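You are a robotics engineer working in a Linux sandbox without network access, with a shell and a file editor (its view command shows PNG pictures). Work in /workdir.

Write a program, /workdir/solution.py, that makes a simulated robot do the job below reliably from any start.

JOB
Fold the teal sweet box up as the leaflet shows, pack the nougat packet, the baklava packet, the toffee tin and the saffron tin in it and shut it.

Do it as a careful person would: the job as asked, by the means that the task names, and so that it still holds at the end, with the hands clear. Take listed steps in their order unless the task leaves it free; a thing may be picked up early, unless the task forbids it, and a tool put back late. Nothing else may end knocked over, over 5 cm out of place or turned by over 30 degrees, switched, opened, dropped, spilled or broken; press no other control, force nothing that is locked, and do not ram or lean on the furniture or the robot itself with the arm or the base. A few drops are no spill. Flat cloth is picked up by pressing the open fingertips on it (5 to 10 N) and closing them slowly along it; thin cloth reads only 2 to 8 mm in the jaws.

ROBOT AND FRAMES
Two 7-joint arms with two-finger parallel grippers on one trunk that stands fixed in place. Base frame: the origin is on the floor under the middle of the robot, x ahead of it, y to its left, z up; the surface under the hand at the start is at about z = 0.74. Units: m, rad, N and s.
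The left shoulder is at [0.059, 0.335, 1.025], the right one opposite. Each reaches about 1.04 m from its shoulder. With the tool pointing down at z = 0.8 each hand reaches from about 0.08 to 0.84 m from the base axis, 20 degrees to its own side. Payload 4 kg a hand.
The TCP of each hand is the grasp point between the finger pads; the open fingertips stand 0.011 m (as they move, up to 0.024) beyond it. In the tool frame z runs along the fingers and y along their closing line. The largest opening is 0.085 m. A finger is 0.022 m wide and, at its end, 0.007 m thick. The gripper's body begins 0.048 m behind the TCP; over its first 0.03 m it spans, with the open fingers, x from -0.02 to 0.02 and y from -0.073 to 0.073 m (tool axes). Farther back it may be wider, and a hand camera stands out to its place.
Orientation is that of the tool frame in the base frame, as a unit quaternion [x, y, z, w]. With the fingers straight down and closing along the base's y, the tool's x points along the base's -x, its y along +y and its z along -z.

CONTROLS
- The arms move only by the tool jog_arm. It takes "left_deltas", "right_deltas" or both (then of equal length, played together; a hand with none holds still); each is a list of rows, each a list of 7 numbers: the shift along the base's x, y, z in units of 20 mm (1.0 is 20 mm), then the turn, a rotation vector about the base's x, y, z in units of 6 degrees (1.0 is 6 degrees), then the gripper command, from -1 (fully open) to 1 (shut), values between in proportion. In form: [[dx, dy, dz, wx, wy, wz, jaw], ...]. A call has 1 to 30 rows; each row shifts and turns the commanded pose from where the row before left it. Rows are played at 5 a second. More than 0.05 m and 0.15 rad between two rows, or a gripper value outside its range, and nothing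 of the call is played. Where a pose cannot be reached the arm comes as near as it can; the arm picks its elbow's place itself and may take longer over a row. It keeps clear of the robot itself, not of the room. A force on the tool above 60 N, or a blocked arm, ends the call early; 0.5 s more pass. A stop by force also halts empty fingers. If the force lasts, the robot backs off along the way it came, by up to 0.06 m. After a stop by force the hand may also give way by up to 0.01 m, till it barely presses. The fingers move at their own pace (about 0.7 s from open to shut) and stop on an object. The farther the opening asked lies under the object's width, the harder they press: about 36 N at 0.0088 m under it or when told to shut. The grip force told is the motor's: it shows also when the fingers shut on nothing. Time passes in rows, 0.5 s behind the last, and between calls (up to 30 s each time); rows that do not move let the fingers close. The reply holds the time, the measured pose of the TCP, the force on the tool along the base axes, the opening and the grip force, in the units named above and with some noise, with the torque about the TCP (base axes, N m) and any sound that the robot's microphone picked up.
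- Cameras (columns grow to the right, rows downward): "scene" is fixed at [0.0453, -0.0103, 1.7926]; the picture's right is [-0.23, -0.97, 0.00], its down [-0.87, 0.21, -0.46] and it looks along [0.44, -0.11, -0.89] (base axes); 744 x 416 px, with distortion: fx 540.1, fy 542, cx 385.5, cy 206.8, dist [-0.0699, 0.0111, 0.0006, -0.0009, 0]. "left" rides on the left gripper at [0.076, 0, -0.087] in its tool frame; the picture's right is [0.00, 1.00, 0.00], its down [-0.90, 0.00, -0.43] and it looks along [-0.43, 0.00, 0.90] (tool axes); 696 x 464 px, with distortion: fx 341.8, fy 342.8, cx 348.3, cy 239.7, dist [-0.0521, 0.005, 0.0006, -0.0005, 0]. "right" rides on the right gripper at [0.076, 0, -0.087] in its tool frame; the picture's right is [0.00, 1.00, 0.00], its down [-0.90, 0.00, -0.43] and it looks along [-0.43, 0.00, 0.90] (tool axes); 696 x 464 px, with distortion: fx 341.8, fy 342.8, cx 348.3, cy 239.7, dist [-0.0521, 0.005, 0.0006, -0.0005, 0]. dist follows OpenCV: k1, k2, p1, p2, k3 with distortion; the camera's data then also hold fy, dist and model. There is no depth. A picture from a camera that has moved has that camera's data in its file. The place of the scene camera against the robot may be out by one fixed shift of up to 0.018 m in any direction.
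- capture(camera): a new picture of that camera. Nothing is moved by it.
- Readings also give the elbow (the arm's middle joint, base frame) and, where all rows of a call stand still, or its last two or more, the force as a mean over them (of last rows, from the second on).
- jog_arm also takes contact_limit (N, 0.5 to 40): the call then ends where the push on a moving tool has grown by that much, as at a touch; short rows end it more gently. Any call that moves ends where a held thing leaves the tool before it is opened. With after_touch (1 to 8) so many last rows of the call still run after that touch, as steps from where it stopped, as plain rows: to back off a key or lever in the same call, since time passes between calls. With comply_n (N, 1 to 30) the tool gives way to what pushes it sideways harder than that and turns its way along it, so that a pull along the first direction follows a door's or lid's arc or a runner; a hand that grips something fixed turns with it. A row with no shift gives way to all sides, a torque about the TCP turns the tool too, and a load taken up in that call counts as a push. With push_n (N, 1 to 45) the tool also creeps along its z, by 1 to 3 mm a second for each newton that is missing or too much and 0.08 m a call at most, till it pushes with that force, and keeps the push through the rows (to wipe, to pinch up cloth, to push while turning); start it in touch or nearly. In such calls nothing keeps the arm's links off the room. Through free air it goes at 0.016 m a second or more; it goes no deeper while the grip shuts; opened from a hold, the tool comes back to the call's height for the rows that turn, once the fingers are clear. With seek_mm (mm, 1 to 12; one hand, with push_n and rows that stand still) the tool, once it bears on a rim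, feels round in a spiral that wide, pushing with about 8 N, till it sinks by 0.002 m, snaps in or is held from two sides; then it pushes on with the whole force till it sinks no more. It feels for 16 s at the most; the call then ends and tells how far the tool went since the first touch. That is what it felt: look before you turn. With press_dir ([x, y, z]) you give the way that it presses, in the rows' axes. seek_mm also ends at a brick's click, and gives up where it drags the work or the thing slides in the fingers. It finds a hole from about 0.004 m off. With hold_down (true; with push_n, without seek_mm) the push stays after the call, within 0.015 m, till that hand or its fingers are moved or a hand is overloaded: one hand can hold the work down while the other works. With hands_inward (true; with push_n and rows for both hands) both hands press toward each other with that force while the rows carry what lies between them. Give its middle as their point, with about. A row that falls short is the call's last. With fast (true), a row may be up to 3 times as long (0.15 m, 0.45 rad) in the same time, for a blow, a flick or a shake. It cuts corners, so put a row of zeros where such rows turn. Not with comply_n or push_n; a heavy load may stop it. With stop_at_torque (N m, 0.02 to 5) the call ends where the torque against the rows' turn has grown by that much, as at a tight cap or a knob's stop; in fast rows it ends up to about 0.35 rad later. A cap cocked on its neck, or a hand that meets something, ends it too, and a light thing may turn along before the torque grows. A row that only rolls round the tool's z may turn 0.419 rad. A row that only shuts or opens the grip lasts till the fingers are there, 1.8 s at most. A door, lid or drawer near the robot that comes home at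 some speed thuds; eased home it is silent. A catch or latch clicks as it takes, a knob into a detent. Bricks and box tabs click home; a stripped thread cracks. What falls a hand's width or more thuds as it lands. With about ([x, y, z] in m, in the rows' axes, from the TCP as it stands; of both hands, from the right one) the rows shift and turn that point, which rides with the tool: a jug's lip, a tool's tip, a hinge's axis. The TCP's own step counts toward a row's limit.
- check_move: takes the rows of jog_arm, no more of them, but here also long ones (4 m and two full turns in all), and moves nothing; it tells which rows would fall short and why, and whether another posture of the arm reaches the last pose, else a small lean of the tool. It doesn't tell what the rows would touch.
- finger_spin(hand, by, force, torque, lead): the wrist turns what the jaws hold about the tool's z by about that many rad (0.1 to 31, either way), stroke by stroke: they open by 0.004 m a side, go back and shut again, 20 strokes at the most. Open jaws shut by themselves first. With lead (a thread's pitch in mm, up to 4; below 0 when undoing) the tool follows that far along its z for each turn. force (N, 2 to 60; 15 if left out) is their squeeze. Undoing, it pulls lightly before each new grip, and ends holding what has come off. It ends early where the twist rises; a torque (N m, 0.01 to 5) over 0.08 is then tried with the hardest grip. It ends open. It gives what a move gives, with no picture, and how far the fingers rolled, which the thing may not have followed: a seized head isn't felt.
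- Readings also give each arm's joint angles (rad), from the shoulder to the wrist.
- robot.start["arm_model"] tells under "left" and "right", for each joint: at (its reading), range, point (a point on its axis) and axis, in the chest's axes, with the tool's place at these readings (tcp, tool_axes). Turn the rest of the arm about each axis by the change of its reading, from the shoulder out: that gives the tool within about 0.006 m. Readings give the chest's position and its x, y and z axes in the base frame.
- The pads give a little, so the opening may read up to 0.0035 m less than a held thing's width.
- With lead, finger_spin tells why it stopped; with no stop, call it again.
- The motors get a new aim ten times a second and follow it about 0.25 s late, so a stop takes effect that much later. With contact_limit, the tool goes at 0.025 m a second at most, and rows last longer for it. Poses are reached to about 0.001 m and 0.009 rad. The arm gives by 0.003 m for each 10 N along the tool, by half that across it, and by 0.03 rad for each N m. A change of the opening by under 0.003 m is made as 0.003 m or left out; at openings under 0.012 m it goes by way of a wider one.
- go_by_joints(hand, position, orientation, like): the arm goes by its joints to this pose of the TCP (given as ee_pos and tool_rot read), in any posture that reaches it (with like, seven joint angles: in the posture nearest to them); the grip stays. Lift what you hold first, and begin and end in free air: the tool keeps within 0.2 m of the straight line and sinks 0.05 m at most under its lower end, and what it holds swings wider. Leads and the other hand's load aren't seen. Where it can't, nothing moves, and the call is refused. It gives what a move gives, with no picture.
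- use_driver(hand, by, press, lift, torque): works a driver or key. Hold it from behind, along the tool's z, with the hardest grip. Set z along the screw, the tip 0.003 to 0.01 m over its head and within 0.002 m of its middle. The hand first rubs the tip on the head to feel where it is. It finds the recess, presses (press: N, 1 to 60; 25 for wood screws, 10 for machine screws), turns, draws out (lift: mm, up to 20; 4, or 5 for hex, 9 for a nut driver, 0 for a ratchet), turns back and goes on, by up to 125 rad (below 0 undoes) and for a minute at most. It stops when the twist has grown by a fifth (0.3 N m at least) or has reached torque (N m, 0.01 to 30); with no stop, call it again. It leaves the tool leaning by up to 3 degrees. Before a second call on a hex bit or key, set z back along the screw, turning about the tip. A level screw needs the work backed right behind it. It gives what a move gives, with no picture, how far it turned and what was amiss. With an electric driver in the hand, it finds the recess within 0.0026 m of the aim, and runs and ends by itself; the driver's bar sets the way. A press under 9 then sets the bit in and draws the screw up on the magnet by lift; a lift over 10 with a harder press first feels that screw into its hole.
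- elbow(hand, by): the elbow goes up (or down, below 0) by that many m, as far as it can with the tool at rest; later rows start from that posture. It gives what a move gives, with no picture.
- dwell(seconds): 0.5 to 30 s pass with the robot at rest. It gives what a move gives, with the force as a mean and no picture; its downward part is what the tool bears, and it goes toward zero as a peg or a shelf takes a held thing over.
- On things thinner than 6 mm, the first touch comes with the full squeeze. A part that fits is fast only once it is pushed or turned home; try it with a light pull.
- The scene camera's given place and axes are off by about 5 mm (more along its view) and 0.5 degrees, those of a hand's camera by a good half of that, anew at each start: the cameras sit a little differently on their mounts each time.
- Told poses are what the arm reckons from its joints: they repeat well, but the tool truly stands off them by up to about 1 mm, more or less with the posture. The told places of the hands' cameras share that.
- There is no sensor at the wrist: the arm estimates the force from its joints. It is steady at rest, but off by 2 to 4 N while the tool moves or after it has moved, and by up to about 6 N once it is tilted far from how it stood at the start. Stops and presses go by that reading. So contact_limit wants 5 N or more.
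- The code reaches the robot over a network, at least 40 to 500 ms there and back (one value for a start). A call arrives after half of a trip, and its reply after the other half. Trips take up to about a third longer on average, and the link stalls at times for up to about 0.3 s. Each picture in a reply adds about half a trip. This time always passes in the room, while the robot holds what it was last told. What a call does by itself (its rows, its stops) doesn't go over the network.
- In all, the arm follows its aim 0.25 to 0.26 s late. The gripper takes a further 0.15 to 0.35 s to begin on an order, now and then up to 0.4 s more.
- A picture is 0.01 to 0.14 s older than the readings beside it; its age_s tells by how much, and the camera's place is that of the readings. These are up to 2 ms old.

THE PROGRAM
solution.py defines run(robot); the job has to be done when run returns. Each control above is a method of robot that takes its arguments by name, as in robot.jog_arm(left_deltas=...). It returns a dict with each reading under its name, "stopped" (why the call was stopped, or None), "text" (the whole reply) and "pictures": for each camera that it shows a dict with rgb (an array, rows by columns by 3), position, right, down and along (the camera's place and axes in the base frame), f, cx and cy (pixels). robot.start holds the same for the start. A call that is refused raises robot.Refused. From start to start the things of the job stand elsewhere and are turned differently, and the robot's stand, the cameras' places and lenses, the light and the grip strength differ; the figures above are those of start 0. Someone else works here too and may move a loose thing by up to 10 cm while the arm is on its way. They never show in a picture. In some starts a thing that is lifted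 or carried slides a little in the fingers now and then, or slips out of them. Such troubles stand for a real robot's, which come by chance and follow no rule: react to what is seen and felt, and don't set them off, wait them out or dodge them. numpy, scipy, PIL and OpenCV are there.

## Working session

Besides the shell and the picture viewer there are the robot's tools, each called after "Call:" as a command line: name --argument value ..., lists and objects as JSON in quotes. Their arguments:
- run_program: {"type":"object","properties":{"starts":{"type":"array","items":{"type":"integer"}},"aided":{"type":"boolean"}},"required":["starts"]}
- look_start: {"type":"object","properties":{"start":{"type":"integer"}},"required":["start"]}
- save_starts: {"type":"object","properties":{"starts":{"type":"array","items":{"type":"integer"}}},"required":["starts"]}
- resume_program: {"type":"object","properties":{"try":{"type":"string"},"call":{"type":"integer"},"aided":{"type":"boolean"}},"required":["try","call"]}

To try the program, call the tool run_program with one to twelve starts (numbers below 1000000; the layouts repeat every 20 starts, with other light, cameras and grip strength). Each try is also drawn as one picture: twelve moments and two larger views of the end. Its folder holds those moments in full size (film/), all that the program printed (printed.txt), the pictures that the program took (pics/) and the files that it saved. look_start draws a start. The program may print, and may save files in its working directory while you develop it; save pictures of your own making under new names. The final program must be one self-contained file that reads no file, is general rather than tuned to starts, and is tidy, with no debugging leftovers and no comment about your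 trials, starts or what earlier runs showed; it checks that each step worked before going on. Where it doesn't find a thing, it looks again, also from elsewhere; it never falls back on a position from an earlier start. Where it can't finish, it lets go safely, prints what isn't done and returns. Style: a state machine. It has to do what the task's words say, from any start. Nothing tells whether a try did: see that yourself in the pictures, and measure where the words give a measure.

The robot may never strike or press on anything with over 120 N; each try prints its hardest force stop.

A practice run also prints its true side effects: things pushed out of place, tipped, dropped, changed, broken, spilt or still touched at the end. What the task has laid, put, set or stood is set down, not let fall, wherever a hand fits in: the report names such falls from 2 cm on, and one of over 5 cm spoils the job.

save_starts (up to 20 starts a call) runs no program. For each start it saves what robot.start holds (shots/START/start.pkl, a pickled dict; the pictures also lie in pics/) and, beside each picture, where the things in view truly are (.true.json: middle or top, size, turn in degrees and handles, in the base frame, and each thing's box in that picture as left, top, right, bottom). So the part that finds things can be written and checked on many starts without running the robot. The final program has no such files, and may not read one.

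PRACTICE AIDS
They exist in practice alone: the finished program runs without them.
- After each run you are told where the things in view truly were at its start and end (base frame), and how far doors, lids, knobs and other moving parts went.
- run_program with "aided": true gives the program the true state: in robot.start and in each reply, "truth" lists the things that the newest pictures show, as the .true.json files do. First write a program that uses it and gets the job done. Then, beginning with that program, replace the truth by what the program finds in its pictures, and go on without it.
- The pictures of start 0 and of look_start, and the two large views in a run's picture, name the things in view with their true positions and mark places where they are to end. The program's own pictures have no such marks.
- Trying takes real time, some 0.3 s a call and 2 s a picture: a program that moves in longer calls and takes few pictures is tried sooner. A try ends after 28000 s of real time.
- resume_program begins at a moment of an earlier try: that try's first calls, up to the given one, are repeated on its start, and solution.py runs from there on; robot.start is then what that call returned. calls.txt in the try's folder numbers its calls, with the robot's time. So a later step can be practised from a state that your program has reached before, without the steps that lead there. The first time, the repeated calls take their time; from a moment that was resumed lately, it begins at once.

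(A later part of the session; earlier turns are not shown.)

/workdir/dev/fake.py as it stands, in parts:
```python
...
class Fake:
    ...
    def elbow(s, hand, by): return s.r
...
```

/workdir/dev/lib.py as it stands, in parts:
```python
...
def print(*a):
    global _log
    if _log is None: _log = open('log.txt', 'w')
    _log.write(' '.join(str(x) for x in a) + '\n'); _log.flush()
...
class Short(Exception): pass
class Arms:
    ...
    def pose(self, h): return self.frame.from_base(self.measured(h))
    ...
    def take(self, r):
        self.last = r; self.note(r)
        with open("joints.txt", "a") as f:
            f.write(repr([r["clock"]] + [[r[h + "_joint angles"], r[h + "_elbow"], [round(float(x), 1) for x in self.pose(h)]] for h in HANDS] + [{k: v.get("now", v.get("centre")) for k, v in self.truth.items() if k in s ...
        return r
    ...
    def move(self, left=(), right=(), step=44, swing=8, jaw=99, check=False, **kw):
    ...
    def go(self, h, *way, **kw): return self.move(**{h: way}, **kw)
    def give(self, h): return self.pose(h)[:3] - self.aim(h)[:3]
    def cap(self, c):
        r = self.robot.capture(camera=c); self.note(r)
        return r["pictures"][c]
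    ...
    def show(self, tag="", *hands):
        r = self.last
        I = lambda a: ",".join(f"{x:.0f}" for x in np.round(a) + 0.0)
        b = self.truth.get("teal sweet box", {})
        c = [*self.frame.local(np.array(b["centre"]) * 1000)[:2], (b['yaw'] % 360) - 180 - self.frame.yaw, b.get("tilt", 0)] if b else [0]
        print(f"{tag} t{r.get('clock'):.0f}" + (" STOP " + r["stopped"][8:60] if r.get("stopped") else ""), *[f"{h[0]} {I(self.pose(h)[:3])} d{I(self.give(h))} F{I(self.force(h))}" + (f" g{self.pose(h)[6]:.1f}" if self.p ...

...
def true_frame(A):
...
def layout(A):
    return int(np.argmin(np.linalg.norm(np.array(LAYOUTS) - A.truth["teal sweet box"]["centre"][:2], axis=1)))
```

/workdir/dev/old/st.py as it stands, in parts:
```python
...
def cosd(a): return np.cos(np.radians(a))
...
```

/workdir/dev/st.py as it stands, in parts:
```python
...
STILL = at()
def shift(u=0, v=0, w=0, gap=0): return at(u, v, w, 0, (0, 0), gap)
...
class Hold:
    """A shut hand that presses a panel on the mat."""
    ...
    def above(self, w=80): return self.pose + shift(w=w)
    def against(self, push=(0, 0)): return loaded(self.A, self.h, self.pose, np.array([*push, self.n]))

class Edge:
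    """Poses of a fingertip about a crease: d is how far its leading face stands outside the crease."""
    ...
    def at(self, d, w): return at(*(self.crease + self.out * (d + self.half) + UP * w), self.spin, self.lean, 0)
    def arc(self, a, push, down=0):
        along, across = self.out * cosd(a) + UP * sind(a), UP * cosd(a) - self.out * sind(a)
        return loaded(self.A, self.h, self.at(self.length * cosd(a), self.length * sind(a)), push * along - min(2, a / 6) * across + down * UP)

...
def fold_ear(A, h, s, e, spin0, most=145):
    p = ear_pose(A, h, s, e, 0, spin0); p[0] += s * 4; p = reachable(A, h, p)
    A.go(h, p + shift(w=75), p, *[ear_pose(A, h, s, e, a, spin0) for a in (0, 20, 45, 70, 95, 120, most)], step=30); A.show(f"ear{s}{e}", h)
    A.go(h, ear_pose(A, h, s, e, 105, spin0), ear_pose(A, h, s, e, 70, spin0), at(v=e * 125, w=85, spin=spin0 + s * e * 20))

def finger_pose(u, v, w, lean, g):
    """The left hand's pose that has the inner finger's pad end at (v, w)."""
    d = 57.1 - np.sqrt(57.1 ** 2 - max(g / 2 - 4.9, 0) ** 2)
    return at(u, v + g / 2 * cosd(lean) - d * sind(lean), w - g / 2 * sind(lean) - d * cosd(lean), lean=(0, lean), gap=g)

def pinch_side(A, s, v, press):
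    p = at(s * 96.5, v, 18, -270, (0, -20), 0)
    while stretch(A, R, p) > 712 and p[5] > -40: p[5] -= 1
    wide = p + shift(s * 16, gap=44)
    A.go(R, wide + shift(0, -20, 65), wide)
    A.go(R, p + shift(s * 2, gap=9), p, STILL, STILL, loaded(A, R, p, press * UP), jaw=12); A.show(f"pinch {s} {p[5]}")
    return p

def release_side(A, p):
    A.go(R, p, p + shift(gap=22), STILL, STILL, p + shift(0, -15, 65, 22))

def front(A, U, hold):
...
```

```bash
cd /workdir/dev; cat st.py; cat e12.py; cat mk.sh logs.sh fake.py
```

```text
SHOULDER = {L: np.array([59, 335, 1025]), R: np.array([59, -335, 1025])}
UP = np.array([0, 0, 1.0])
STILL = at()
def shift(u=0, v=0, w=0, gap=0): return at(u, v, w, 0, (0, 0), gap)
def stretch(A, h, pose):
    q = A.frame.to_base(at(*pose[:3], 0, pose[4:6], 0))
    return np.linalg.norm(q[:3] - 334 * attitude(q)[:, 2] - SHOULDER[h])
def reachable(A, h, pose, most=720, least=300, upto=0):
    pose = pose.copy()
    while stretch(A, h, pose) > most and pose[4] > -40: pose[4] -= 1
    while stretch(A, h, pose) < least and pose[4] < upto: pose[4] += 1
    return pose
def compliance(A, h, pose):
    dx, dy = (A.frame.point(pose[:3]) - SHOULDER[h])[:2] / 1000
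    return np.array([[0.58, 0, 0.5 * dx], [0, 0.58, 0.4 * dy], [0.5 * dx, 0.4 * dy, 0.3 + dx * dx + dy * dy]])
def loaded(A, h, pose, force):
    """The aim that leaves the tip at pose under this force on it."""
    return np.concatenate([pose[:3] - compliance(A, h, pose) @ force, pose[3:]])

class Hold:
    """A shut hand that presses a panel on the mat."""
    def __init__(self, A, h, u, v, lean):
        self.A, self.h = A, h
        side = 1 if h == L else -1
        self.pose = reachable(A, h, at(u, v, 0, side * 270, (-8, side * lean), 0), least=480, upto=8)
        self.pose[2] = 3 + 11 * sind(lean) + 6 * abs(sind(self.pose[4]))
        self.n = min(32, 22.5 / compliance(A, h, self.pose)[2, 2])
    def above(self, w=80): return self.pose + shift(w=w)
    def against(self, push=(0, 0)): return loaded(self.A, self.h, self.pose, np.array([*push, self.n]))

class Edge:
    """Poses of a fingertip about a crease: d is how far its leading face stands outside the crease."""
    def __init__(self, A, h, crease, out, length, spin, half, overhang=5):
        self.A, self.h, self.length, self.spin = A, h, length, spin
        self.out, self.crease = np.array([*out, 0], float), np.array([*crease, 0], float)
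        self.lean = reachable(A, h, at(*(self.crease + self.out * (length + half + 6)), spin, -self.out[:2] * overhang))[4:6]
        tilt = -np.dot(self.lean, out)
        self.half = half * cosd(tilt) + 3 * np.tan(np.radians(tilt))
        self.crease[2] = half * sind(tilt)
    def at(self, d, w): return at(*(self.crease + self.out * (d + self.half) + UP * w), self.spin, self.lean, 0)
    def arc(self, a, push, down=0):
        along, across = self.out * cosd(a) + UP * sind(a), UP * cosd(a) - self.out * sind(a)
        return loaded(self.A, self.h, self.at(self.length * cosd(a), self.length * sind(a)), push * along - min(2, a / 6) * across + down * UP)

def lift_edge(A, edge, hold, tag, push=13):
    h, n = edge.h, edge.length
    for attempt in range(3):
        A.move(**{h: [edge.at(n + 5, 50), edge.at(n + 5, 9), edge.at(n + 5, -3), STILL], hold.h: [hold.against(), STILL, hold.against(-5 * edge.out[:2])]})
        z0 = A.pose(h)[2] - edge.crease[2]
        edge.crease[2] += z0
        A.go(h, edge.arc(0, 0, 3), edge.arc(0, push / 2, 3), edge.arc(0, push, 2), *[edge.arc(a, push) for a in (4, 9, 15, 22)])
        A.show(f"{tag} lean{edge.lean} z0 {z0:.1f} give {A.give(h) @ edge.out:.1f}")
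        if A.give(h) @ edge.out > 3: return True
        A.go(h, at(w=40))
    return False

def fold_side(A, s, hold):
    e = Edge(A, L, (s * 96.5, 52), (s, 0), 47, 180, 11)
    lift_edge(A, e, hold, f"side{s}")
    A.go(L, e.arc(32, 12), e.arc(43, 10), e.arc(55, 7), e.at(12, 34), e.at(-5, 29), e.at(-17, 26), e.at(-26, 25)); A.show(" over", L)
    A.go(L, e.at(-3, 45), e.at(16, 85))

def ear_pose(A, h, s, e, a, spin0, w=None, r=42):
    off = 12
    u = 100 - r * sind(a) + off * cosd(a) + 14 * max(0, 1 - a / 30)
    v = 88 + r * cosd(a) + off * sind(a)
    return reachable(A, h, at(s * u, e * v, 9 + 8 * sind(a) if w is None else w, spin0 + s * e * a * 0.45, (s * 12 * cosd(a), e * (16 + 4 * sind(a))), 0))

def fold_ear(A, h, s, e, spin0, most=145):
    p = ear_pose(A, h, s, e, 0, spin0); p[0] += s * 4; p = reachable(A, h, p)
    A.go(h, p + shift(w=75), p, *[ear_pose(A, h, s, e, a, spin0) for a in (0, 20, 45, 70, 95, 120, most)], step=30); A.show(f"ear{s}{e}", h)
    A.go(h, ear_pose(A, h, s, e, 105, spin0), ear_pose(A, h, s, e, 70, spin0), at(v=e * 125, w=85, spin=spin0 + s * e * 20))

def finger_pose(u, v, w, lean, g):
    """The left hand's pose that has the inner finger's pad end at (v, w)."""
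    d = 57.1 - np.sqrt(57.1 ** 2 - max(g / 2 - 4.9, 0) ** 2)
    return at(u, v + g / 2 * cosd(lean) - d * sind(lean), w - g / 2 * sind(lean) - d * cosd(lean), lean=(0, lean), gap=g)

def pinch_side(A, s, v, press):
    p = at(s * 96.5, v, 18, -270, (0, -20), 0)
    while stretch(A, R, p) > 712 and p[5] > -40: p[5] -= 1
    wide = p + shift(s * 16, gap=44)
    A.go(R, wide + shift(0, -20, 65), wide)
    A.go(R, p + shift(s * 2, gap=9), p, STILL, STILL, loaded(A, R, p, press * UP), jaw=12); A.show(f"pinch {s} {p[5]}")
    return p

def release_side(A, p):
    A.go(R, p, p + shift(gap=22), STILL, STILL, p + shift(0, -15, 65, 22))

def front(A, U, hold):
    h = L
    e = Edge(A, L, (U, 143), (0, 1), 50, 180, 6)
    lift_edge(A, e, hold, "front", 11)
    A.go(h, e.arc(33, 10), e.arc(45, 9), e.arc(58, 7), e.at(12, 42), e.at(2, 42)); A.show(" crease", h)
    way = lambda *pts: [at(U, v, z, lean=(0, l)) for v, z, l in pts]
    A.go(h, *way((180, 44, 5), (200, 22, 15), (196, 6, 25))); A.show(" out", h)
    A.go(h, *way((165, 6, 38), (141, 7, 40)), step=16); A.show(" under", h)
    A.go(h, *way((124, 13, 42), (114, 24, 42), (102, 33, 38)), step=16); A.show(" up", h)
    A.move(left=way((135, 30, 35), (160, 35, 30), (165, 62, 30)), right=[STILL, STILL, hold.above(70)]); A.show(" rest", h)
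    p = pinch_side(A, -1, -25, 8)
    A.go(h, *way((120, 76, 30), (96, 81, 30)), step=16); A.show(" raise")
    for v, z, l, g in ((72, 80, 25, 15), (60, 71, 17, 30), (55, 60, 8, 42)):
        A.go(h, finger_pose(U, v, z, l, g), step=8, jaw=6); A.show(f" hook{l}", h)
    A.cap(L)
    release_side(A, p); A.show("near free", h)
    p = pinch_side(A, 1, -55, 0)
    A.cap(L)
    for v, z, gap in ((53, 46, 41), (56, 30, 38), (66, 18, 27.5), (79, 12, 14)):
        A.go(h, finger_pose(U, v, z, 0, gap), step=6, jaw=4); A.show(f" bite{gap}", h)
        if gap in (38, 14): A.cap(L)
    A.go(h, at(v=88.2, gap=0), STILL, STILL, STILL); A.show(f" shut {A.last['left_gripper_force']}", h)
    A.cap(L)
    release_side(A, p)
    A.go(h, at(gap=30), STILL, STILL, at(w=90)); A.show("free", h)

def run(robot):
    A = Arms(robot)
    k = layout(A)
    true_frame(A)
    hold = Hold(A, R, 0, -22, 24)
    A.move(left=[at(-100, 170, 170, 180, (0, 0), 0)], right=[hold.above(110) + shift(v=-60)], fast=True)
    A.take(robot.elbow(hand=R, by=0.3))
    A.cap("scene")
    A.move(left=[at(-160, 52, 80)], right=[hold.above(12), hold.above(0)])
    fold_side(A, -1, hold)
    A.go(L, at(0, 85, 95))
    fold_side(A, 1, hold)
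    true_frame(A)
    A.move(left=[at(120, 125, 90, 180)], right=[hold.against()])
    fold_ear(A, L, 1, 1, 180)
    fold_ear(A, L, -1, 1, 180)
    A.cap("scene")
    true_frame(A)
    front(A, 20 if k == 3 else 0, hold)
    A.cap(L); A.cap("scene"); A.show("end")
#!/bin/bash
cd /workdir/dev; cat lib.py "$@" > /workdir/solution.py
#!/bin/bash
cd /workdir; date; n=$(ls runs | sed 's/_.*//' | sort -n | tail -1); n=${1:-$n}
for d in runs/${n}_*; do echo "== $d"; cat $d/log.txt; done
"""Dry run of solution.py on a contact-free stand-in: checks row limits, counts time."""
import sys, pickle, json, numpy as np, os, importlib.util
from scipy.spatial.transform import Rotation as Rot
class Fake:
    class Refused(Exception): pass
    def __init__(s, k):
        s.start = pickle.load(open(f'/workdir/shots/{k}/start.pkl', 'rb'))
        tr = {}
        for c in ('scene', 'left', 'right'):
            j = json.load(open(f'/workdir/shots/{k}/pics/000_{c}.true.json'))
            for t in (j if isinstance(j, list) else j.get('things', j.get('truth'))): tr[t['name']] = t
        s.start['truth'] = list(tr.values())
        s.r = dict(s.start); s.r['clock'] = 0.0; s.r['text'] = ''; s.calls = 0
    def jog_arm(s, left_deltas=None, right_deltas=None, **kw):
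        r = dict(s.r); n = 0; s.calls += 1
        for h, rows in (('left', left_deltas), ('right', right_deltas)):
            if rows is None: continue
            n = len(rows); assert 1 <= n <= 30
            p = np.array(r[h + '_ee_pos']); q = Rot.from_quat(r[h + '_tool_rot'])
            for w in rows:
                w = np.array(w); assert np.isfinite(w).all(), w
                m = 3 if kw.get('fast') else 1
                m = 2.79 if m == 1 and np.linalg.norm(w[:3]) < 0.01 else m
                assert np.linalg.norm(w[:3]) * .02 <= .05 * m and np.radians(np.linalg.norm(w[3:6]) * 6) <= .15 * m and abs(w[6]) <= 1, w
                p = p + w[:3] * .02; q = Rot.from_rotvec(np.radians(w[3:6] * 6)) * q
            r[h + '_ee_pos'] = list(p); r[h + '_tool_rot'] = list(q.as_quat()); r[h + '_finger_gap'] = (1 - w[6]) * .0425
        r['clock'] = round(r['clock'] + n * .2 + .65, 1); r['stopped'] = None; s.r = r
        return r
    def go_by_joints(s, hand, position, orientation, like=None):
        s.r = dict(s.r, clock=s.r['clock'] + 4, stopped=None); s.r[hand + '_ee_pos'] = position; s.r[hand + '_tool_rot'] = orientation; return s.r
    def elbow(s, hand, by): return s.r
    def capture(s, camera): s.r = dict(s.r, clock=round(s.r['clock'] + .2, 1)); return dict(s.r, pictures=s.start['pictures'])
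os.chdir('/workdir/tmp')
for k in sys.argv[1:]:
    sp = importlib.util.spec_from_file_location('sol', '/workdir/solution.py'); m = importlib.util.module_from_spec(sp); sp.loader.exec_module(m)
    f = Fake(int(k)); m.run(f); print(k, 'ok', f.r['clock'], f.calls)
```

```bash
cd /workdir/dev; cat old/st2.py; cat old/e11.py; diff lib.py old/lib2.py; ./logs.sh 014; ./logs.sh 013
```

```text
SHOULDER = {L: np.array([59, 335, 1025]), R: np.array([59, -335, 1025])}
def stretch(A, h, pose):
    q = A.frame.to_base(at(*pose[:3], 0, pose[4:6], 0))
    return np.linalg.norm(q[:3] - 334 * attitude(q)[:, 2] - SHOULDER[h])
def reachable(A, h, pose, most=722, least=300, upto=0):
    pose = pose.copy()
    while stretch(A, h, pose) > most and pose[4] > -40: pose[4] -= 1
    while stretch(A, h, pose) < least and pose[4] < upto: pose[4] += 1
    return pose
def loaded(A, h, pose, force):
    """The aim that leaves the tip at pose under this force on it."""
    dx, dy = (A.frame.point(pose[:3]) - SHOULDER[h])[:2] / 1000
    C = np.array([[0.58, 0, 0.45 * dx], [0, 0.58, 0.45 * dy], [0.45 * dx, 0.45 * dy, 0.3 + dx * dx + dy * dy]])
    return np.concatenate([pose[:3] - C @ force, pose[3:]])
def hold_pose(A, h, u, v, side):
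    return reachable(A, h, at(u, v, 10, side * 270, (-10, side * 24), 0), least=580, upto=16)

def edge_lift(A, h, hinge0, out, length, spin, push=15, top=38, tag=""):
    out = np.array([*out, 0], float); up = np.array([0, 0, 1.0])
    for overhang in (4, 8, 1):
        hinge = np.array([*hinge0, 0], float)
        lean = reachable(A, h, at(*(hinge + out * (length + 16)), spin, -out[:2] * overhang))[4:6]
        tilt = np.dot(lean, out[:2])
        half = 6 * cosd(tilt) - 3 * np.tan(np.radians(tilt))
        rise = 7 * abs(sind(tilt))
        def P(d, w): return at(*(hinge + out * (d + half) + up * w), spin, lean, 0)
        def arc(a, n): return loaded(A, h, P(length * cosd(a), length * sind(a)), n * (out * cosd(a) + up * sind(a)) - min(3, a / 4) * (up * cosd(a) - out * sind(a)))
        A.go(h, P(length + 6, 70), P(length + 6, rise + 4))
        A.go(h, at(w=rise - 6), step=2, contact_limit=6)
        hinge[2] = A.pose(h)[2]
        A.go(h, P(length, 0), P(length - 4.5, 0), step=4); A.show(f"{tag} lean{lean} z0 {hinge[2]:.1f} z {A.pose(h)[2]:.1f} give {A.give(h) @ out:.1f}", h)
        hinge -= out * np.clip(4 - A.give(h) @ out, -4, 4)
        A.go(h, arc(0, push * 0.75), *[arc(a, push) for a in (0, 4, 9, 14, 19)]); A.show(" 19", h)
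        if A.give(h) @ out > 3: break
        A.go(h, at(w=45))
    A.go(h, *[arc(a, push) for a in np.linspace(19, top, 5)[1:]], P(length + 16, length * sind(top)), step=20); A.show(" released", h)
    return P

def fold_side(A, s):
    h, V = L, 45
    A.brace(R, (s * 9, 0))
    P = edge_lift(A, h, (s * 96.5, V), (s, 0), 47, 270, tag=f"side{s}")
    A.go(h, P(60, 2), P(47, 0.5), P(41, 1), P(39, 6), P(33, 14), step=17); A.show(" second", h)
    A.go(h, P(17, 24), P(-3, 28), P(-27, 25), step=14); A.show(" over", h)
    A.go(h, P(-3, 45), P(16, 85))

def ear_pose(A, h, s, e, a, spin0, w=None, r=42):
    off = 12
    u = 100 - r * sind(a) + off * cosd(a) + 14 * max(0, 1 - a / 30)
    v = 88 + r * cosd(a) + off * sind(a)
    return reachable(A, h, at(s * u, e * v, 9 + 8 * sind(a) if w is None else w, spin0 + s * e * a * 0.45, (s * 12 * cosd(a), e * (16 + 4 * sind(a))), 0))

def fold_ear(A, h, s, e, spin0, most=145):
    p = ear_pose(A, h, s, e, 0, spin0); p[0] += s * 4; p = reachable(A, h, p)
    A.go(h, p + at(0, 0, 75, 0, (0, 0), 0), p)
    A.go(h, *[ear_pose(A, h, s, e, a, spin0) for a in (0, 20, 45, 70, 95, 120, most)], step=22); A.show(f"ear{s}{e}", h)
    A.go(h, ear_pose(A, h, s, e, 105, spin0), ear_pose(A, h, s, e, 70, spin0), at(v=e * 125, w=85, spin=spin0 + s * e * 20))

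def finger_pose(u, v, w, lean, g):
    """The left hand's pose that has the inner finger's pad end at (v, w)."""
    d = 57.1 - np.sqrt(57.1 ** 2 - max(g / 2 - 4.9, 0) ** 2)
    return at(u, v + g / 2 * cosd(lean) - d * sind(lean), w - g / 2 * sind(lean) - d * cosd(lean), lean=(0, lean), gap=g)

def wall_pose(A, s, v):
    pose = at(s * 96.5, v, 16, -270, (0, -20), 0)
    while stretch(A, R, pose) > 712 and pose[5] > -40: pose[5] -= 1
    return pose

def pinch_side(A, s, v, gap=0):
    p = wall_pose(A, s, v)
    wide = p + at(s * 16, 0, 0, 0, (0, 0), 44)
    A.go(R, wide + at(0, -20, 65, 0, (0, 0), 0), wide)
    A.go(R, p + at(s * 2, 0, 0, 0, (0, 0), 9), p + at(0, 0, 0, 0, (0, 0), gap), at(), jaw=9); A.show(f"pinch {s} {p[5]}")

def front(A, U, early):
    h = L
    def hold():
        A.let_go(R); pinch_side(A, -1, -25); A.press(R, n=25); A.show("held", R)
    if early: hold()
    A.brace(R, (0, 5))
    edge_lift(A, h, (-83 if early else 0, 143), (0, 1), 50, 180, push=12, top=62, tag="front")
    if not early: hold()
    A.go(h, at(U, 212, 30, lean=(0, 0)), at(w=2.5), at(v=201, lean=(0, 5)), step=25)
    for grp in (((196, 10, 15), (191, 24, 25), (180, 42, 32)), ((160, 62, 35), (132, 77, 35), (98, 86, 35))):
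        A.go(h, *[at(U, v, z, lean=(0, l)) for v, z, l in grp], step=14); A.show(" raise")
    for v, z, l, g in ((78, 84, 28, 15), (62, 73, 18, 30), (55, 60, 8, 42)):
        A.go(h, finger_pose(U, v, z, l, g), step=8, jaw=6); A.show(f" hook{l}", h)
    A.cap(L)
    A.go(R, at(u=-100, gap=20), at(), at(w=A.aim(R)[2] + 80), at(), step=24); A.sync(R); A.show("near free")
    pinch_side(A, 1, -55, 5)
    A.cap(L)
    for v, z, gap in ((53, 46, 41), (56, 30, 38), (66, 18, 27.5), (79, 12, 14)):
        A.go(h, finger_pose(U, v, z, 0, gap), step=6, jaw=4); A.show(f" bite{gap}", h)
        if gap in (38, 14): A.cap(L)
    A.go(h, at(v=88.2, gap=7), at(), at()); A.show(f" 7 {A.last['left_gripper_force']}", h)
    A.go(h, at(gap=0), at(), at()); A.show(f" 0 {A.last['left_gripper_force']}", h)
    A.cap(L)
    A.go(R, at(gap=25), at(), at(w=100))
    A.go(h, at(gap=30), at(), at(w=90)); A.show("free", h)

def fold_flap(A, h, hinge, out, length, spin, tag, holder=L):
    out = np.array(out, float)
    A.brace(holder, out * 7)
    z0, lean, hinge = edge_lift(A, h, hinge, out, length, spin, pre=10, tag=tag)
    def P(d, w): return at(*(hinge + out * d), z0 + w)
    A.go(h, P(length + 20, 2), step=25)
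    A.go(h, *[P(d, w) for d, w in ((length + 8, 2), (length + 2, 7), (32, 16), (18, 23), (2, 25), (-12, 23))], step=12); A.show(f"over {np.round(A.give(h),1)}", h)
    A.go(h, P(-20, 16), P(-25, 8), step=6); A.show(f"flat {np.round(A.give(h),1)}", h)
    A.go(h, P(-26, 2), at(), at(), step=3); A.show(f"flat2 {np.round(A.give(h),1)}", h)
    A.go(h, P(-22, 18), P(-5, 30), P(12, 36), P(18, 75), step=20); A.show("off", h)

def run(robot):
    A = Arms(robot)
    k = layout(A)
    true_frame(A)
    H = hold_pose(A, R, 0, -20, -1)
    A.move(left=[at(-60, 220, 200, 225, (0, 0), 0)], right=[H + at(0, -40, 100, 0, (0, 0), 0)], fast=True)
    for h in HANDS: A.take(robot.elbow(hand=h, by=0.3))
    A.cap("scene")
    s = {0: -1, 4: -1, 7: -1, 13: 1}[k]
    name = "teal sweet box " + ("right side" if s < 0 else "left side")
    A.move(left=[at(s * 155, 45, 60, 270)], right=[H])
    A.press(R, (s * 6 + 0.2 * H[4], -3), 4); A.show(f"press {H[4]}", R)
    if name not in A.live: A.cap(L)
    print(name in A.live)
    out = np.array([s, 0, 0.0]); up = np.array([0, 0, 1.0])
    if s < 0: groups = [("back", 270, 0, 4), ("back", 270, 0, 0), ("back", 270, 0, -5), ("pad", 270, 80, -6), ("side", 180, 0, 0), ("side", 180, 0, 6)]
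    else: groups = [("back", 270, 0, 12), ("side", 180, 0, 12), ("side", 180, 20, 12)]
    for kind, spin, g, over in groups:
        lean = (-s * over, 0)
        half = {"back": 6, "side": 11, "pad": -g / 2}[kind] * cosd(over) - 3 * np.tan(np.radians(max(over, 0)))
        drop = 57.1 - np.sqrt(57.1 ** 2 - max(g / 2 - 4.9, 0) ** 2)
        if kind == "pad": half += drop * sind(over)
        z = {"back": 7, "side": 11, "pad": 47}[kind] * abs(sind(over)) - drop
        hinge = np.array([s * 96.5, 45, z])
        def P(d, w): return at(*(hinge + out * (d + half) + up * w), spin, lean, g)
        A.go(L, P(53, 30), P(53, 4), at(), fast=True)
        A.go(L, P(53, -6), step=2, contact_limit=6)
        hinge[2] = A.pose(L)[2]
        print(kind, g, over, f"z0 {hinge[2] - z:.1f}", A.last["stopped"] is not None)
        for n, coupled, dz in ((8, 0, 0), (15, 0, 0), (15, 1, 0), (15, 0, 0.7)):
            def arc(a, n):
                f = n * (out * cosd(a) + up * sind(a)) - min(3, a / 4) * (up * cosd(a) - out * sind(a))
                p = P(47 * cosd(a), 47 * sind(a) + dz)
                return loaded(A, L, p, f) if coupled else np.concatenate([p[:3] - 0.58 * f, p[3:]])
            A.go(L, P(53, dz), P(47, dz), arc(0, n / 2), arc(0, n), arc(4, n), arc(8, n), arc(12, n))
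            print(f"  n{n} c{coupled} dz{dz}: {A.truth.get(name, {}).get('now', -99):.1f} z{A.pose(L)[2] - hinge[2]:.1f} give{A.give(L) @ out:.1f} F{A.force(L) @ out:.0f} tilt{s * (A.aim(L) - A.pose(L))[4]:.1f}", A.last["stopped"] or "")
            A.go(L, P(53, 9))
    A.go(L, at(w=60)); A.show("end")
    A.let_go(R)
92c92
<             extra = [e for e in r["text"].split("\n") if e and not e.startswith(("clock", "left_", "right_", "chest", "stop", "left joints", "right joints", "hardest", "elbow"))]
---
>             extra = [e for e in r["text"].split("\n") if e and not e.startswith(("clock", "left_", "right_", "chest", "stop", "left joints", "right joints", "hardest"))]
96c96
<                 for h in HANDS if r['stopped'] else ways: self.sync(h)
---
>                 for h in ways: self.sync(h)
99a100,109
>     def travel(self, h, pose, out=0.5):
>         q = self.frame.to_base(np.where(np.isnan(pose), self.aim(h), pose))
>         M = attitude(q)
>         side = 1 if h == L else -1
>         wrist = q[:3] - 334 * M[:, 2] - SHOULDER[h]
>         inward = -side * np.arctan2(wrist[1], wrist[0])
>         like = [inward - 0.8 * out, 0.75, -out, 1.5, 0.5 * out, 1.1, float(np.clip(2.85 - np.radians(side * q[3]) - inward, -2.8, 2.8))]
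>         r = self.take(self.robot.go_by_joints(hand=h, position=[float(x) for x in (q[:3] - TIP * M[:, 2]) / 1000], orientation=[float(x) for x in Rot.from_matrix(M).as_quat()], like=[float(x) for x in like]))
>         self.cmd[h] = np.append(q[:6], self.cmd[h][6]); self.sync(h)
>         print("travel", h, r["clock"], r["stopped"], np.round(like, 2), r[h + "_joint angles"], r[h + "_elbow"])
100a111,121
>     def press(self, h, shift=(0, 0), before=0, n=34):
>         still = self.row(self.cmd[h], self.cmd[h])
>         slide = [float(x) for x in self.frame.R @ [*shift, 0] / 60] + still[3:]
>         self.take(self.robot.jog_arm(**{h + "_deltas": [still] * before + [slide] * 3 + [still] * 2}, push_n=n, press_dir=[0, 0, -1], hold_down=True))
>         self.sync(h)
>     def brace(self, h, pull=(0, 0)):
>         error = self.force(h)[:2] + pull
>         if np.linalg.norm(error) > 5: self.press(h, np.clip(0.55 * error, -12, 12))
>         if self.last["stopped"] or self.force(h)[2] < 25: self.show("BRACE", h)
>     def let_go(self, h, up=70):
>         self.go(h, at(w=self.aim(h)[2] + up), at(), at(), step=24); self.sync(h)
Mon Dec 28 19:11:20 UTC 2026
== runs/014_start0
side-1 lean[5 -0] z0 -0.3 give 0.7 t13 l -145,53,18 d-1,1,-1 F2,0,1 r 0,-22,7 d10,3,19 F5,0,29  
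side-1 lean[5 -0] z0 0.2 give 0.5 t17 l -145,53,18 d-1,1,0 F1,0,0 r 0,-22,7 d10,3,19 F5,1,29  
side-1 lean[5 -0] z0 0.1 give 0.7 t22 l -145,53,18 d-1,1,-1 F1,0,1 r 0,-22,7 d10,3,19 F4,1,28  
 over t24 l -82,53,26 d-1,1,0 F1,0,1  
side1 lean[-5 -0] z0 0.4 give -0.5 t31 l 142,53,13 d-1,0,0 F1,0,2 r -1,-22,7 d3,3,16 F-3,0,28  box-2,0,1,0
side1 lean[-5 -0] z0 0.2 give 8.4 t36 l 151,53,14 d8,1,1 F17,-2,-2 r -1,-22,7 d3,4,16 F-4,1,28 ls=15 box-3,0,1,0
 over t38 l 82,52,26 d0,0,-1 F1,0,1 ls=0 box-3,0,1,0
ear11 t45 l 66,61,13 d0,1,-1 F1,-1,1  
ear-11 t53 l -67,61,13 d-1,0,-1 F1,-1,0  
front lean[-0 -5] z0 0.1 give 6.2 t60 l 0,196,19 d0,6,0 F2,9,0 r 1,-22,7 d7,0,17 F3,-2,27 iw=5 wt=6 fw=5 
 crease t62 l 0,153,47 d0,2,5 F0,4,10 iw=46 wt=42 fw=0 
 out t64 l -1,195,6 d-1,-1,0 F0,0,2 iw=20 wt=18 
 under t66 l 1,150,8 d1,9,1 F0,13,4 iw=35 wt=43 fw=6 
 up t67 l 1,108,48 d1,6,15 F-4,13,28 iw=21 wt=84 fw=67 
 rest t69 l -1,164,62 d-1,-1,0 F2,-1,0 wt=51 fw=31 
pinch -1 -20.0 t72 l -1,164,61 d-1,-1,-1 F3,-1,0 r -98,-26,14 d0,0,0 F0,1,-2  
 raise t75 l -1,96,81 d-1,0,0 F1,-1,0 r -98,-26,14 d0,0,0 F1,1,-1  box1,-17,0,0
 hook25 t76 l 0,79,77 d0,0,0 F1,0,2 g15.2  box1,-17,0,0
 hook17 t77 l 0,74,65 d0,0,0 F1,-2,0 g29.6  box1,-17,0,0
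 hook8 t78 l -1,76,55 d-1,0,0 F1,-1,1 g42.8 wt=47 fw=27 box1,-17,0,0
near free t81 l -1,76,55 d-1,0,0 F1,-1,1 g42.8  box1,-17,0,0
pinch 1 -20.0 t85 l 0,75,55 d0,0,0 F1,0,1 g42.8 r 97,-55,18 d0,0,0 F-1,1,-2  box1,-17,0,0
 bite41 t86 l 0,74,44 d0,0,0 F1,0,1 g42.8  box1,-17,0,0
 bite38 t88 l 0,75,28 d0,0,0 F-1,0,2 g38.4 fw=23 box1,-17,0,0
 bite27.5 t89 l -1,80,17 d-1,0,0 F1,0,2 g27.2 wt=43 fw=20 box1,-17,0,0
 bite14 t90 l 0,86,12 d0,0,1 F1,-2,2 g14.0 wt=41 box1,-17,0,0
 shut 27.8 t92 l -1,88,12 d-1,0,0 F1,-1,1 fw=22 box1,-16,0,0
free t97 l 0,89,90 d0,1,0 F2,0,2 g30.0  box1,-10,0,0
end t97 l 0,89,90 d0,1,0 F2,0,2 g30.0 r 96,-70,83 d-1,0,0 F2,1,0 g22.0  box1,-10,0,0
== runs/014_start4
side-1 lean[5 -0] z0 -0.7 give 0.6 t14 l -145,53,18 d-1,0,0 F-2,0,1 r -1,-23,6 d8,4,17 F3,0,26  
side-1 lean[5 -0] z0 0.0 give -0.0 t19 l -144,53,18 d0,0,0 F-2,-1,0 r -1,-23,6 d8,4,17 F3,0,26  
side-1 lean[5 -0] z0 -0.2 give 0.0 t23 l -144,52,19 d0,0,1 F-1,0,0 r -1,-23,6 d8,4,17 F3,0,26  
 over t26 l -82,52,25 d0,0,0 F-1,0,0  
side1 lean[-5 -0] z0 -1.0 give 9.6 t34 l 153,53,14 d10,1,2 F15,-1,-2 r -2,-23,6 d2,4,16 F-5,-2,27 ls=17 
 over t36 l 85,53,26 d3,1,1 F6,1,2 ls=134 
ear11 t45 l 67,61,14 d0,0,0 F-2,0,2 ls=66 lfe=139 
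ear-11 t53 l -66,61,13 d0,0,0 F-2,1,2 ls=63 lfe=74 
front lean[-0 -5] z0 -1.0 give 6.0 t60 l 0,195,17 d0,6,0 F1,9,0 r -1,-23,6 d5,1,16 F-1,-5,26 wt=6 iw=5 fw=5 
 crease t62 l 0,153,45 d0,2,4 F-3,3,11 wt=34 iw=55 fw=0 
 out t64 l 1,196,6 d1,0,0 F-2,2,2 wt=15 iw=25 
 under t66 l 1,149,8 d1,8,1 F-5,16,4 wt=37 iw=46 fw=7 
 up t68 l 2,110,46 d2,8,13 F-8,18,28 wt=89 iw=22 fw=62 lfe=134 
 rest t69 l 1,165,62 d1,0,0 F-2,0,1 wt=52 fw=28 lfe=74 
pinch -1 -20.0 t73 l 1,165,62 d1,0,0 F-2,1,2 r -98,-27,14 d0,-1,0 F-3,-3,1  
 raise t75 l 1,95,81 d1,-1,0 F-3,1,2 r -98,-26,14 d0,0,0 F-3,-3,1 iw=24 box1,-7,0,0
 hook25 t77 l 1,78,77 d1,0,0 F-1,2,1 g14.7  box1,-7,0,0
 hook17 t78 l 1,74,66 d1,0,0 F-2,0,0 g30.0  box1,-7,0,0
 hook8 t80 l 0,75,55 d0,0,0 F-1,0,2 g42.0  box1,-7,0,0
near free t83 l 0,75,55 d0,-1,0 F-1,0,2 g42.0  box1,-7,0,0
pinch 1 -20.0 t88 l 0,75,55 d0,-1,0 F-1,0,0 g42.0 r 95,-54,21 d-1,1,3 F-1,-2,2 g3.2 fw=21 ls=89 lfe=80 box-1,-8,0,0
 bite41 t90 l 0,73,44 d0,-1,0 F-2,0,0 g42.0  box-1,-8,0,0
 bite38 t92 l 0,75,28 d0,0,0 F1,0,3 g38.0  box-1,-8,0,0
 bite27.5 t93 l 0,80,17 d0,0,0 F-1,0,0 g27.5 wt=49 box-1,-8,0,0
 bite14 t95 l -1,86,13 d-1,0,1 F-1,-1,0 g13.7 wt=47 box-1,-8,0,0
 shut 22.8 t97 l 0,88,13 d0,0,1 F0,-1,-1  box-1,-8,0,0
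free t103 l 0,89,90 d0,0,0 F-1,0,0 g30.0 wt=41 iw=21 ls=68 lfe=74 box-4,-7,0,0
end t103 l 0,89,90 d0,0,0 F-1,0,0 g30.0 r 97,-70,82 d0,0,-1 F0,-3,0 g22.1  box-4,-7,0,0
== runs/014_start5
side-1 lean[5 -0] z0 -0.6 give 0.2 t13 l -145,53,19 d0,1,0 F1,0,0 r 0,-22,7 d11,5,22 F6,3,18  
side-1 lean[5 -0] z0 -0.1 give 0.3 t17 l -145,52,19 d0,0,0 F0,0,0 r 0,-22,7 d11,5,22 F6,2,18  
side-1 lean[5 -0] z0 0.0 give 0.6 t22 l -145,52,19 d-1,0,0 F-1,0,-1 r 0,-22,7 d11,5,22 F5,1,19  
 over t25 l -82,52,26 d-1,0,1 F-1,1,1  
side1 lean[-9 -0] z0 -0.6 give -1.2 t32 l 142,51,11 d-1,-1,0 F-1,1,1 r -2,-22,7 d3,4,19 F-3,-1,19  box-3,0,1,0
side1 lean[-9 -0] z0 0.1 give -0.1 t37 l 143,52,12 d0,-1,1 F-1,1,1 r -2,-22,7 d3,4,19 F-2,-1,19  box-5,0,2,0
side1 lean[-9 -0] z0 0.0 give -0.7 t42 l 142,53,12 d-1,1,1 F0,1,-1 r -2,-22,7 d3,5,19 F-3,-1,19  box-5,0,2,0
 over t47 l 82,52,26 d0,0,0 F0,0,4  box-5,0,2,0
ear11 t54 l 67,61,15 d1,0,1 F-1,0,0  
ear-11 t63 l -67,61,14 d-1,1,0 F0,2,1  
front lean[-0 -5] z0 -0.8 give 7.0 t70 l -1,196,16 d-1,7,-1 F0,8,1 r 2,-22,7 d9,2,20 F4,-1,18 fw=5 wt=4 iw=4 
 crease t72 l -1,157,46 d-1,6,4 F-5,6,9 fw=0 wt=38 iw=46 
 out t74 l 0,196,7 d0,0,1 F0,1,0 wt=16 iw=20 
 under t75 l 0,151,8 d0,10,1 F-2,13,2 fw=9 wt=33 iw=33 
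 up t77 l 0,104,37 d0,2,4 F-1,6,7 fw=78 wt=27 iw=20 box0,-2,0,0
 rest t79 l 0,166,62 d0,1,0 F-1,0,0 fw=37 box0,-2,0,0
pinch -1 -20.0 t82 l 0,166,62 d0,1,0 F0,0,1 r -99,-26,13 d0,1,1 F0,0,0  box0,-2,0,0
 raise t85 l -1,98,81 d-1,2,0 F-1,2,0 r -99,-26,12 d0,0,0 F-1,0,-1 fw=44 box0,-35,0,0
 hook25 t87 l -1,79,77 d-1,1,0 F-1,2,1 g15.1 fw=49 wt=32 iw=24 box2,-47,0,0
 hook17 t88 l 0,75,66 d0,1,1 F-1,1,2 g29.9 fw=53 wt=41 iw=30 box2,-47,0,0
 hook8 t89 l 0,76,58 d0,0,3 F0,1,5 g42.4 wt=54 iw=38 box2,-47,0,0
near free t92 l 0,76,57 d0,0,3 F1,1,5 g42.4  box2,-47,0,0
pinch 1 -34.0 t96 l 0,76,57 d0,0,3 F1,1,4 g42.4 r 96,-55,19 d0,0,1 F-1,0,-2  box2,-47,0,0
 bite41 t98 l 0,75,47 d0,1,3 F-3,1,5 g42.1 fw=44 wt=77 iw=43 box2,-47,0,0
 bite38 t99 l 0,76,31 d0,1,3 F-1,0,4 g38.0 fw=32 wt=107 box2,-47,0,0
 bite27.5 t100 l 0,79,20 d0,-1,3 F0,0,4 g28.1 fw=10 wt=119 box2,-47,0,0
 bite14 t102 l 0,85,16 d0,-1,4 F-1,0,6 g14.3 fw=0 iw=36 box2,-47,0,0
 shut 18.8 t104 l 1,90,15 d1,2,3 F0,1,5 wt=105 iw=29 box2,-47,0,0
free t110 l 0,89,91 d0,1,1 F-2,1,0 g29.9 fw=14 wt=64 iw=21 box0,-69,0,0
end t110 l 0,89,91 d0,1,1 F-2,1,0 g29.9 r 97,-70,83 d0,0,0 F0,0,-2 g22.1  box0,-69,0,0
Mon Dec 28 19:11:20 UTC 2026
== runs/013_start0
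press 16.0 t15 r 0,-20,7 d0,0,0 F-4,0,34  
True
back 0 4 z0 -0.1 True
  n8 c0 dz0: 9.4 z8.3 give5.0 F4 tilt0.5 
  n15 c0 dz0: 8.8 z7.3 give8.7 F8 tilt0.8 
  n15 c1 dz0: 10.8 z9.1 give8.0 F8 tilt0.8 
  n15 c0 dz0.7: 0.0 z10.8 give0.4 F-1 tilt-0.2 
back 0 0 z0 0.2 True
  n8 c0 dz0: 0.5 z10.2 give0.4 F0 tilt0.1 
  n15 c0 dz0: 8.7 z6.9 give7.6 F9 tilt1.1 
  n15 c1 dz0: 10.3 z8.7 give6.9 F9 tilt1.0 
  n15 c0 dz0.7: 0.0 z9.7 give0.0 F-2 tilt0.1 
back 0 -5 z0 -0.1 False
  n8 c0 dz0: -0.0 z10.3 give0.0 F0 tilt-0.0 
  n15 c0 dz0: 0.0 z9.4 give-0.1 F-2 tilt-0.0 
  n15 c1 dz0: -0.0 z12.0 give0.0 F-2 tilt-0.1 
  n15 c0 dz0.7: -0.0 z9.6 give0.3 F-1 tilt-0.1 
pad 80 -6 z0 0.9 True
  n8 c0 dz0: 0.5 z9.7 give-0.2 F-2 tilt-0.0 
  n15 c0 dz0: 9.2 z6.4 give6.6 F8 tilt0.6 
  n15 c1 dz0: 11.3 z9.0 give6.1 F7 tilt0.6 
  n15 c0 dz0.7: -0.0 z9.7 give0.5 F-0 tilt-0.1 
side 0 0 z0 0.0 True
  n8 c0 dz0: 1.1 z10.3 give-0.6 F-1 tilt0.3 
  n15 c0 dz0: 8.8 z6.8 give7.4 F9 tilt1.3 
  n15 c1 dz0: 9.9 z8.6 give6.9 F8 tilt1.3 
  n15 c0 dz0.7: 9.0 z7.8 give7.2 F8 tilt1.2 
side 0 6 z0 -0.0 True
  n8 c0 dz0: 0.8 z10.4 give0.1 F-1 tilt0.2 
  n15 c0 dz0: 9.1 z7.7 give7.4 F9 tilt1.1 
  n15 c1 dz0: 9.6 z9.2 give7.0 F7 tilt1.0 
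  n15 c0 dz0.7: 8.7 z7.7 give7.2 F6 tilt1.0 
end t106 l -161,45,60 d-1,0,0 F3,1,0 r 3,-20,7 d2,0,0 F-1,1,33  box2,0,0,0
== runs/013_start13
   NOTE left hand out of reach, approached as far as the arm can: row 8 (row 8: joint 4 at its end (1 is at the shoulder); short by 0.021 m and 0.052 rad)
SHORT t13 l 140,56,68 d0,0,0 F0,1,1 r 1,-20,9 d0,0,0 F-1,0,1  
[0.213, 1.379, 0.545, 0.047, -0.545, 1.716, -1.721] [0.66, 1.011, 0.276, 1.257, -0.848, 0.681, -1.496]
== runs/013_start4
press 16.0 t15 r 0,-20,6 d0,0,0 F-3,-5,32  
True
back 0 4 z0 -0.9 True
  n8 c0 dz0: 9.9 z8.4 give5.4 F8 tilt0.7 
  n15 c0 dz0: 9.1 z7.4 give8.7 F12 tilt1.2 
  n15 c1 dz0: 11.0 z9.4 give8.2 F11 tilt1.0 
  n15 c0 dz0.7: 0.0 z10.8 give0.9 F1 tilt0.1 
back 0 0 z0 -0.7 True
  n8 c0 dz0: 0.3 z10.1 give-0.1 F1 tilt-0.1 
  n15 c0 dz0: 9.8 z8.1 give7.4 F12 tilt0.9 
  n15 c1 dz0: 11.3 z9.4 give7.0 F9 tilt0.8 
  n15 c0 dz0.7: 0.0 z10.4 give0.5 F1 tilt-0.1 
back 0 -5 z0 -0.9 False
  n8 c0 dz0: -0.0 z10.9 give0.7 F1 tilt-0.2 
  n15 c0 dz0: -0.0 z9.7 give0.7 F1 tilt-0.2 
  n15 c1 dz0: 0.0 z11.5 give0.2 F1 tilt-0.2 
  n15 c0 dz0.7: 0.0 z10.8 give0.7 F1 tilt-0.2 
pad 80 -6 z0 -0.3 True
  n8 c0 dz0: 0.3 z9.8 give-0.1 F-0 tilt-0.2 
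  n15 c0 dz0: 9.6 z7.2 give6.1 F10 tilt0.5 
  n15 c1 dz0: 11.9 z9.3 give5.6 F10 tilt0.4 
  n15 c0 dz0.7: 10.7 z8.6 give5.8 F10 tilt0.4 
side 0 0 z0 -0.6 True
  n8 c0 dz0: 0.4 z10.4 give-1.2 F1 tilt-0.2 
  n15 c0 dz0: 8.8 z7.2 give7.1 F12 tilt0.8 
  n15 c1 dz0: 10.0 z8.9 give6.9 F9 tilt0.8 
  n15 c0 dz0.7: 9.3 z8.0 give7.0 F12 tilt0.8 
side 0 6 z0 -0.5 True
  n8 c0 dz0: 0.7 z9.8 give-0.1 F0 tilt0.1 
  n15 c0 dz0: 9.0 z7.3 give7.4 F10 tilt1.0 
  n15 c1 dz0: 10.7 z9.2 give6.9 F9 tilt1.0 
  n15 c0 dz0.7: 0.4 z10.1 give0.5 F1 tilt0.2 
end t113 l -160,46,60 d0,1,0 F-1,0,-1 r 2,-19,6 d3,1,0 F0,-3,33  box3,2,-1,0
```

View /workdir/start0/pics/000_scene.png

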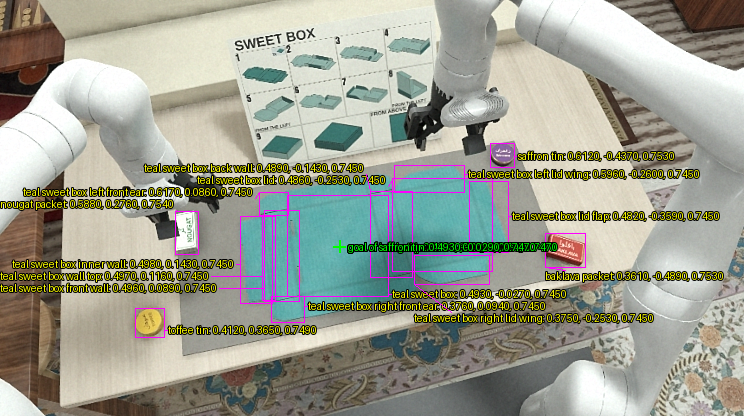

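```bash
cd /workdir/dev; cp st.py old/st3.py; python3 - <<'E'
s=open('st.py').read()
a=s.index('def lift_edge'); b=s.index('def ear_pose')
s=s[:a]+'''def stroke(A, edge, hold, steps):
    """Steps of (angle, push, down), with the holding hand bearing against the push."""
    A.move(**{edge.h: [edge.arc(*s) for s in steps], hold.h: [hold.against(-0.55 * s[1] * cosd(s[0]) * edge.out[:2]) for s in steps]})

def land(A, edge, hold):
    n = edge.length + 6
    A.move(**{edge.h: [edge.at(n, 45), edge.at(n, 9), edge.at(n, -3), STILL], hold.h: [hold.against()]})
    z0 = A.pose(edge.h)[2] - edge.crease[2]
    edge.crease[2] += z0
    return z0

def lift_edge(A, edge, hold, tag, push=18, top=38):
    h = edge.h
    for attempt in range(3):
        z0 = land(A, edge, hold)
        stroke(A, edge, hold, [(0, 0, 3), (0, push / 2, 3), (0, push, 2)] + [(a, push) for a in (4, 9, 14, 20, 26, 32, top)])
        A.show(f"{tag} z0 {z0:.1f} give {A.give(h) @ edge.out:.1f}")
        if A.give(h) @ edge.out > 3: return True
        A.move(**{h: [at(w=45)], hold.h: [hold.against()]})
        true_frame(A)
    raise Short()

def fold_side(A, s, hold):
    e = Edge(A, L, (s * 96.5, 52), (s, 0), 47, 180, 11)
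    lift_edge(A, e, hold, f"side{s}")
    A.move(left=[e.at(52, 31), e.at(56, 12), e.at(52, 2), e.at(44, 2), e.at(38, 3), e.at(35, 9), e.at(30, 16), e.at(20, 23), e.at(3, 27), e.at(-13, 26), e.at(-26, 25)], right=[hold.against()]); A.show(" over", L)
    A.go(L, e.at(-3, 45), e.at(16, 85))

'''+s[b:]
a=s.index('def front(')
s=s[:a]+'''def front_first(A, U, hold):
    h = L
    e = Edge(A, L, (U, 143), (0, 1), 50, 180, 6)
    lift_edge(A, e, hold, "front", 13, 40)
    way = lambda *pts: [at(U, v, z, lean=(0, l)) for v, z, l in pts]
    A.move(left=[e.arc(50, 9), e.arc(60, 7), e.at(16, 43)], right=[hold.against()]); A.show(" crease", h)
    A.go(h, *way((185, 44, 5), (203, 24, 18), (197, 7, 30))); A.show(" out", h)
    A.go(h, *way((180, 8, 35), (168, 23, 35), (152, 40, 35)), step=16); A.show(" under", h)
    A.go(h, *way((132, 53, 35), (110, 60, 35), (96, 63, 35)), step=16); A.show(" up", h)
    A.move(left=way((125, 56, 35), (150, 40, 35), (162, 32, 35)), right=[STILL, STILL, hold.above(70)]); A.show(" rest", h)

def front_roll(A, U):
    h = L
    way = lambda *pts: [at(U, v, z, lean=(0, l)) for v, z, l in pts]
    p = pinch_side(A, -1, -25, 8)
    A.go(h, *way((140, 42, 35), (120, 59, 35), (98, 69, 32)), step=16); A.show(" raise")
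    for v, z, l, g in ((76, 75, 25, 15), (61, 70, 17, 30), (55, 60, 8, 42)):
        A.go(h, finger_pose(U, v, z, l, g), step=8, jaw=6); A.show(f" hook{l}", h)
    A.cap(L)
    release_side(A, p); A.show("near free", h)
    p = pinch_side(A, 1, -55, 0)
    A.cap(L)
    for v, z, gap in ((53, 46, 41), (56, 30, 38), (66, 18, 27.5), (79, 12, 14)):
        A.go(h, finger_pose(U, v, z, 0, gap), step=6, jaw=4); A.show(f" bite{gap}", h)
        if gap in (38, 14): A.cap(L)
    A.go(h, at(v=88.2, gap=0), STILL, STILL, STILL); A.show(f" shut {A.last['left_gripper_force']}", h)
    A.cap(L)
    release_side(A, p)
    A.go(h, at(gap=30), STILL, STILL, at(w=90)); A.show("free", h)
'''
open('st.py','w').write(s)
E
cat > e13.py <<'E'

def study(A, hold):
    for s in (-1, 1):
        name = "teal sweet box " + ("right side" if s < 0 else "left side")
        A.go(L, at(w=60), at(s * 160, 52, 60))
        for over in (5, 1):
            e = Edge(A, L, (s * 96.5, 52), (s, 0), 47, 180, 11, over)
            z0 = land(A, e, hold)
            if name not in A.live: A.cap(L)
            out = []
            for push, down in ((10, 3), (13, 3), (13, 0), (16, 3), (16, 7), (20, 3), (24, 3)):
                A.move(left=[e.at(53, 6), e.at(53, -1.5)], right=[hold.against()])
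                true_frame(A)
                stroke(A, e, hold, [(0, 0, down), (0, push / 2, down), (0, push, down * 0.67), (4, push), (9, push), (13, push)])
                out.append(f"{push}/{down}:{A.truth.get(name, {}).get('now', -99):.0f},z{A.pose(L)[2] - e.crease[2]:.0f},g{A.give(L) @ e.out:.0f}")
            print(s, over, f"z0 {z0:.1f}", *out); A.show("", R)
        A.move(left=[e.at(53, 20)], right=[hold.against()])

def run(robot):
    A = Arms(robot)
    k = layout(A)
    true_frame(A)
    hold = Hold(A, R, 0, -22, 24)
    A.move(left=[at(-100, 170, 170, 180, (0, 0), 0)], right=[hold.above(110) + shift(v=-60)], fast=True)
    A.take(robot.elbow(hand=R, by=0.3))
    A.cap("scene")
    A.move(left=[at(-160, 52, 80)], right=[hold.above(12), hold.above(0)])
    try:
        if k in (4, 5): return study(A, hold)
        fold_side(A, -1, hold)
        A.go(L, at(0, 85, 95))
        fold_side(A, 1, hold)
        true_frame(A)
        A.move(left=[at(120, 125, 90, 180)], right=[hold.against()])
        fold_ear(A, L, 1, 1, 180)
        fold_ear(A, L, -1, 1, 180)
        A.cap("scene")
        true_frame(A)
        front_first(A, 0, hold)
        true_frame(A)
        front_roll(A, 0)
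        A.cap(L); A.cap("scene"); A.show("end")
    except Short: print("gave up")
E
./mk.sh st.py e13.py; python3 fake.py 0 4; tail -3 /workdir/tmp/log.txt
```

```text
0 ok 19.8 11
4 ok 98.9 66
 t75 r 1,-27,-8 d0,0,0 F0,0,0  
1 1 z0 -3.0 10/3:-99,z8,g0 13/3:-99,z6,g0 13/0:-99,z6,g0 16/3:-99,z5,g0 16/7:-99,z5,g0 20/3:-99,z4,g0 24/3:-99,z2,g0
 t98 r 1,-27,-8 d0,0,0 F0,0,0  
```

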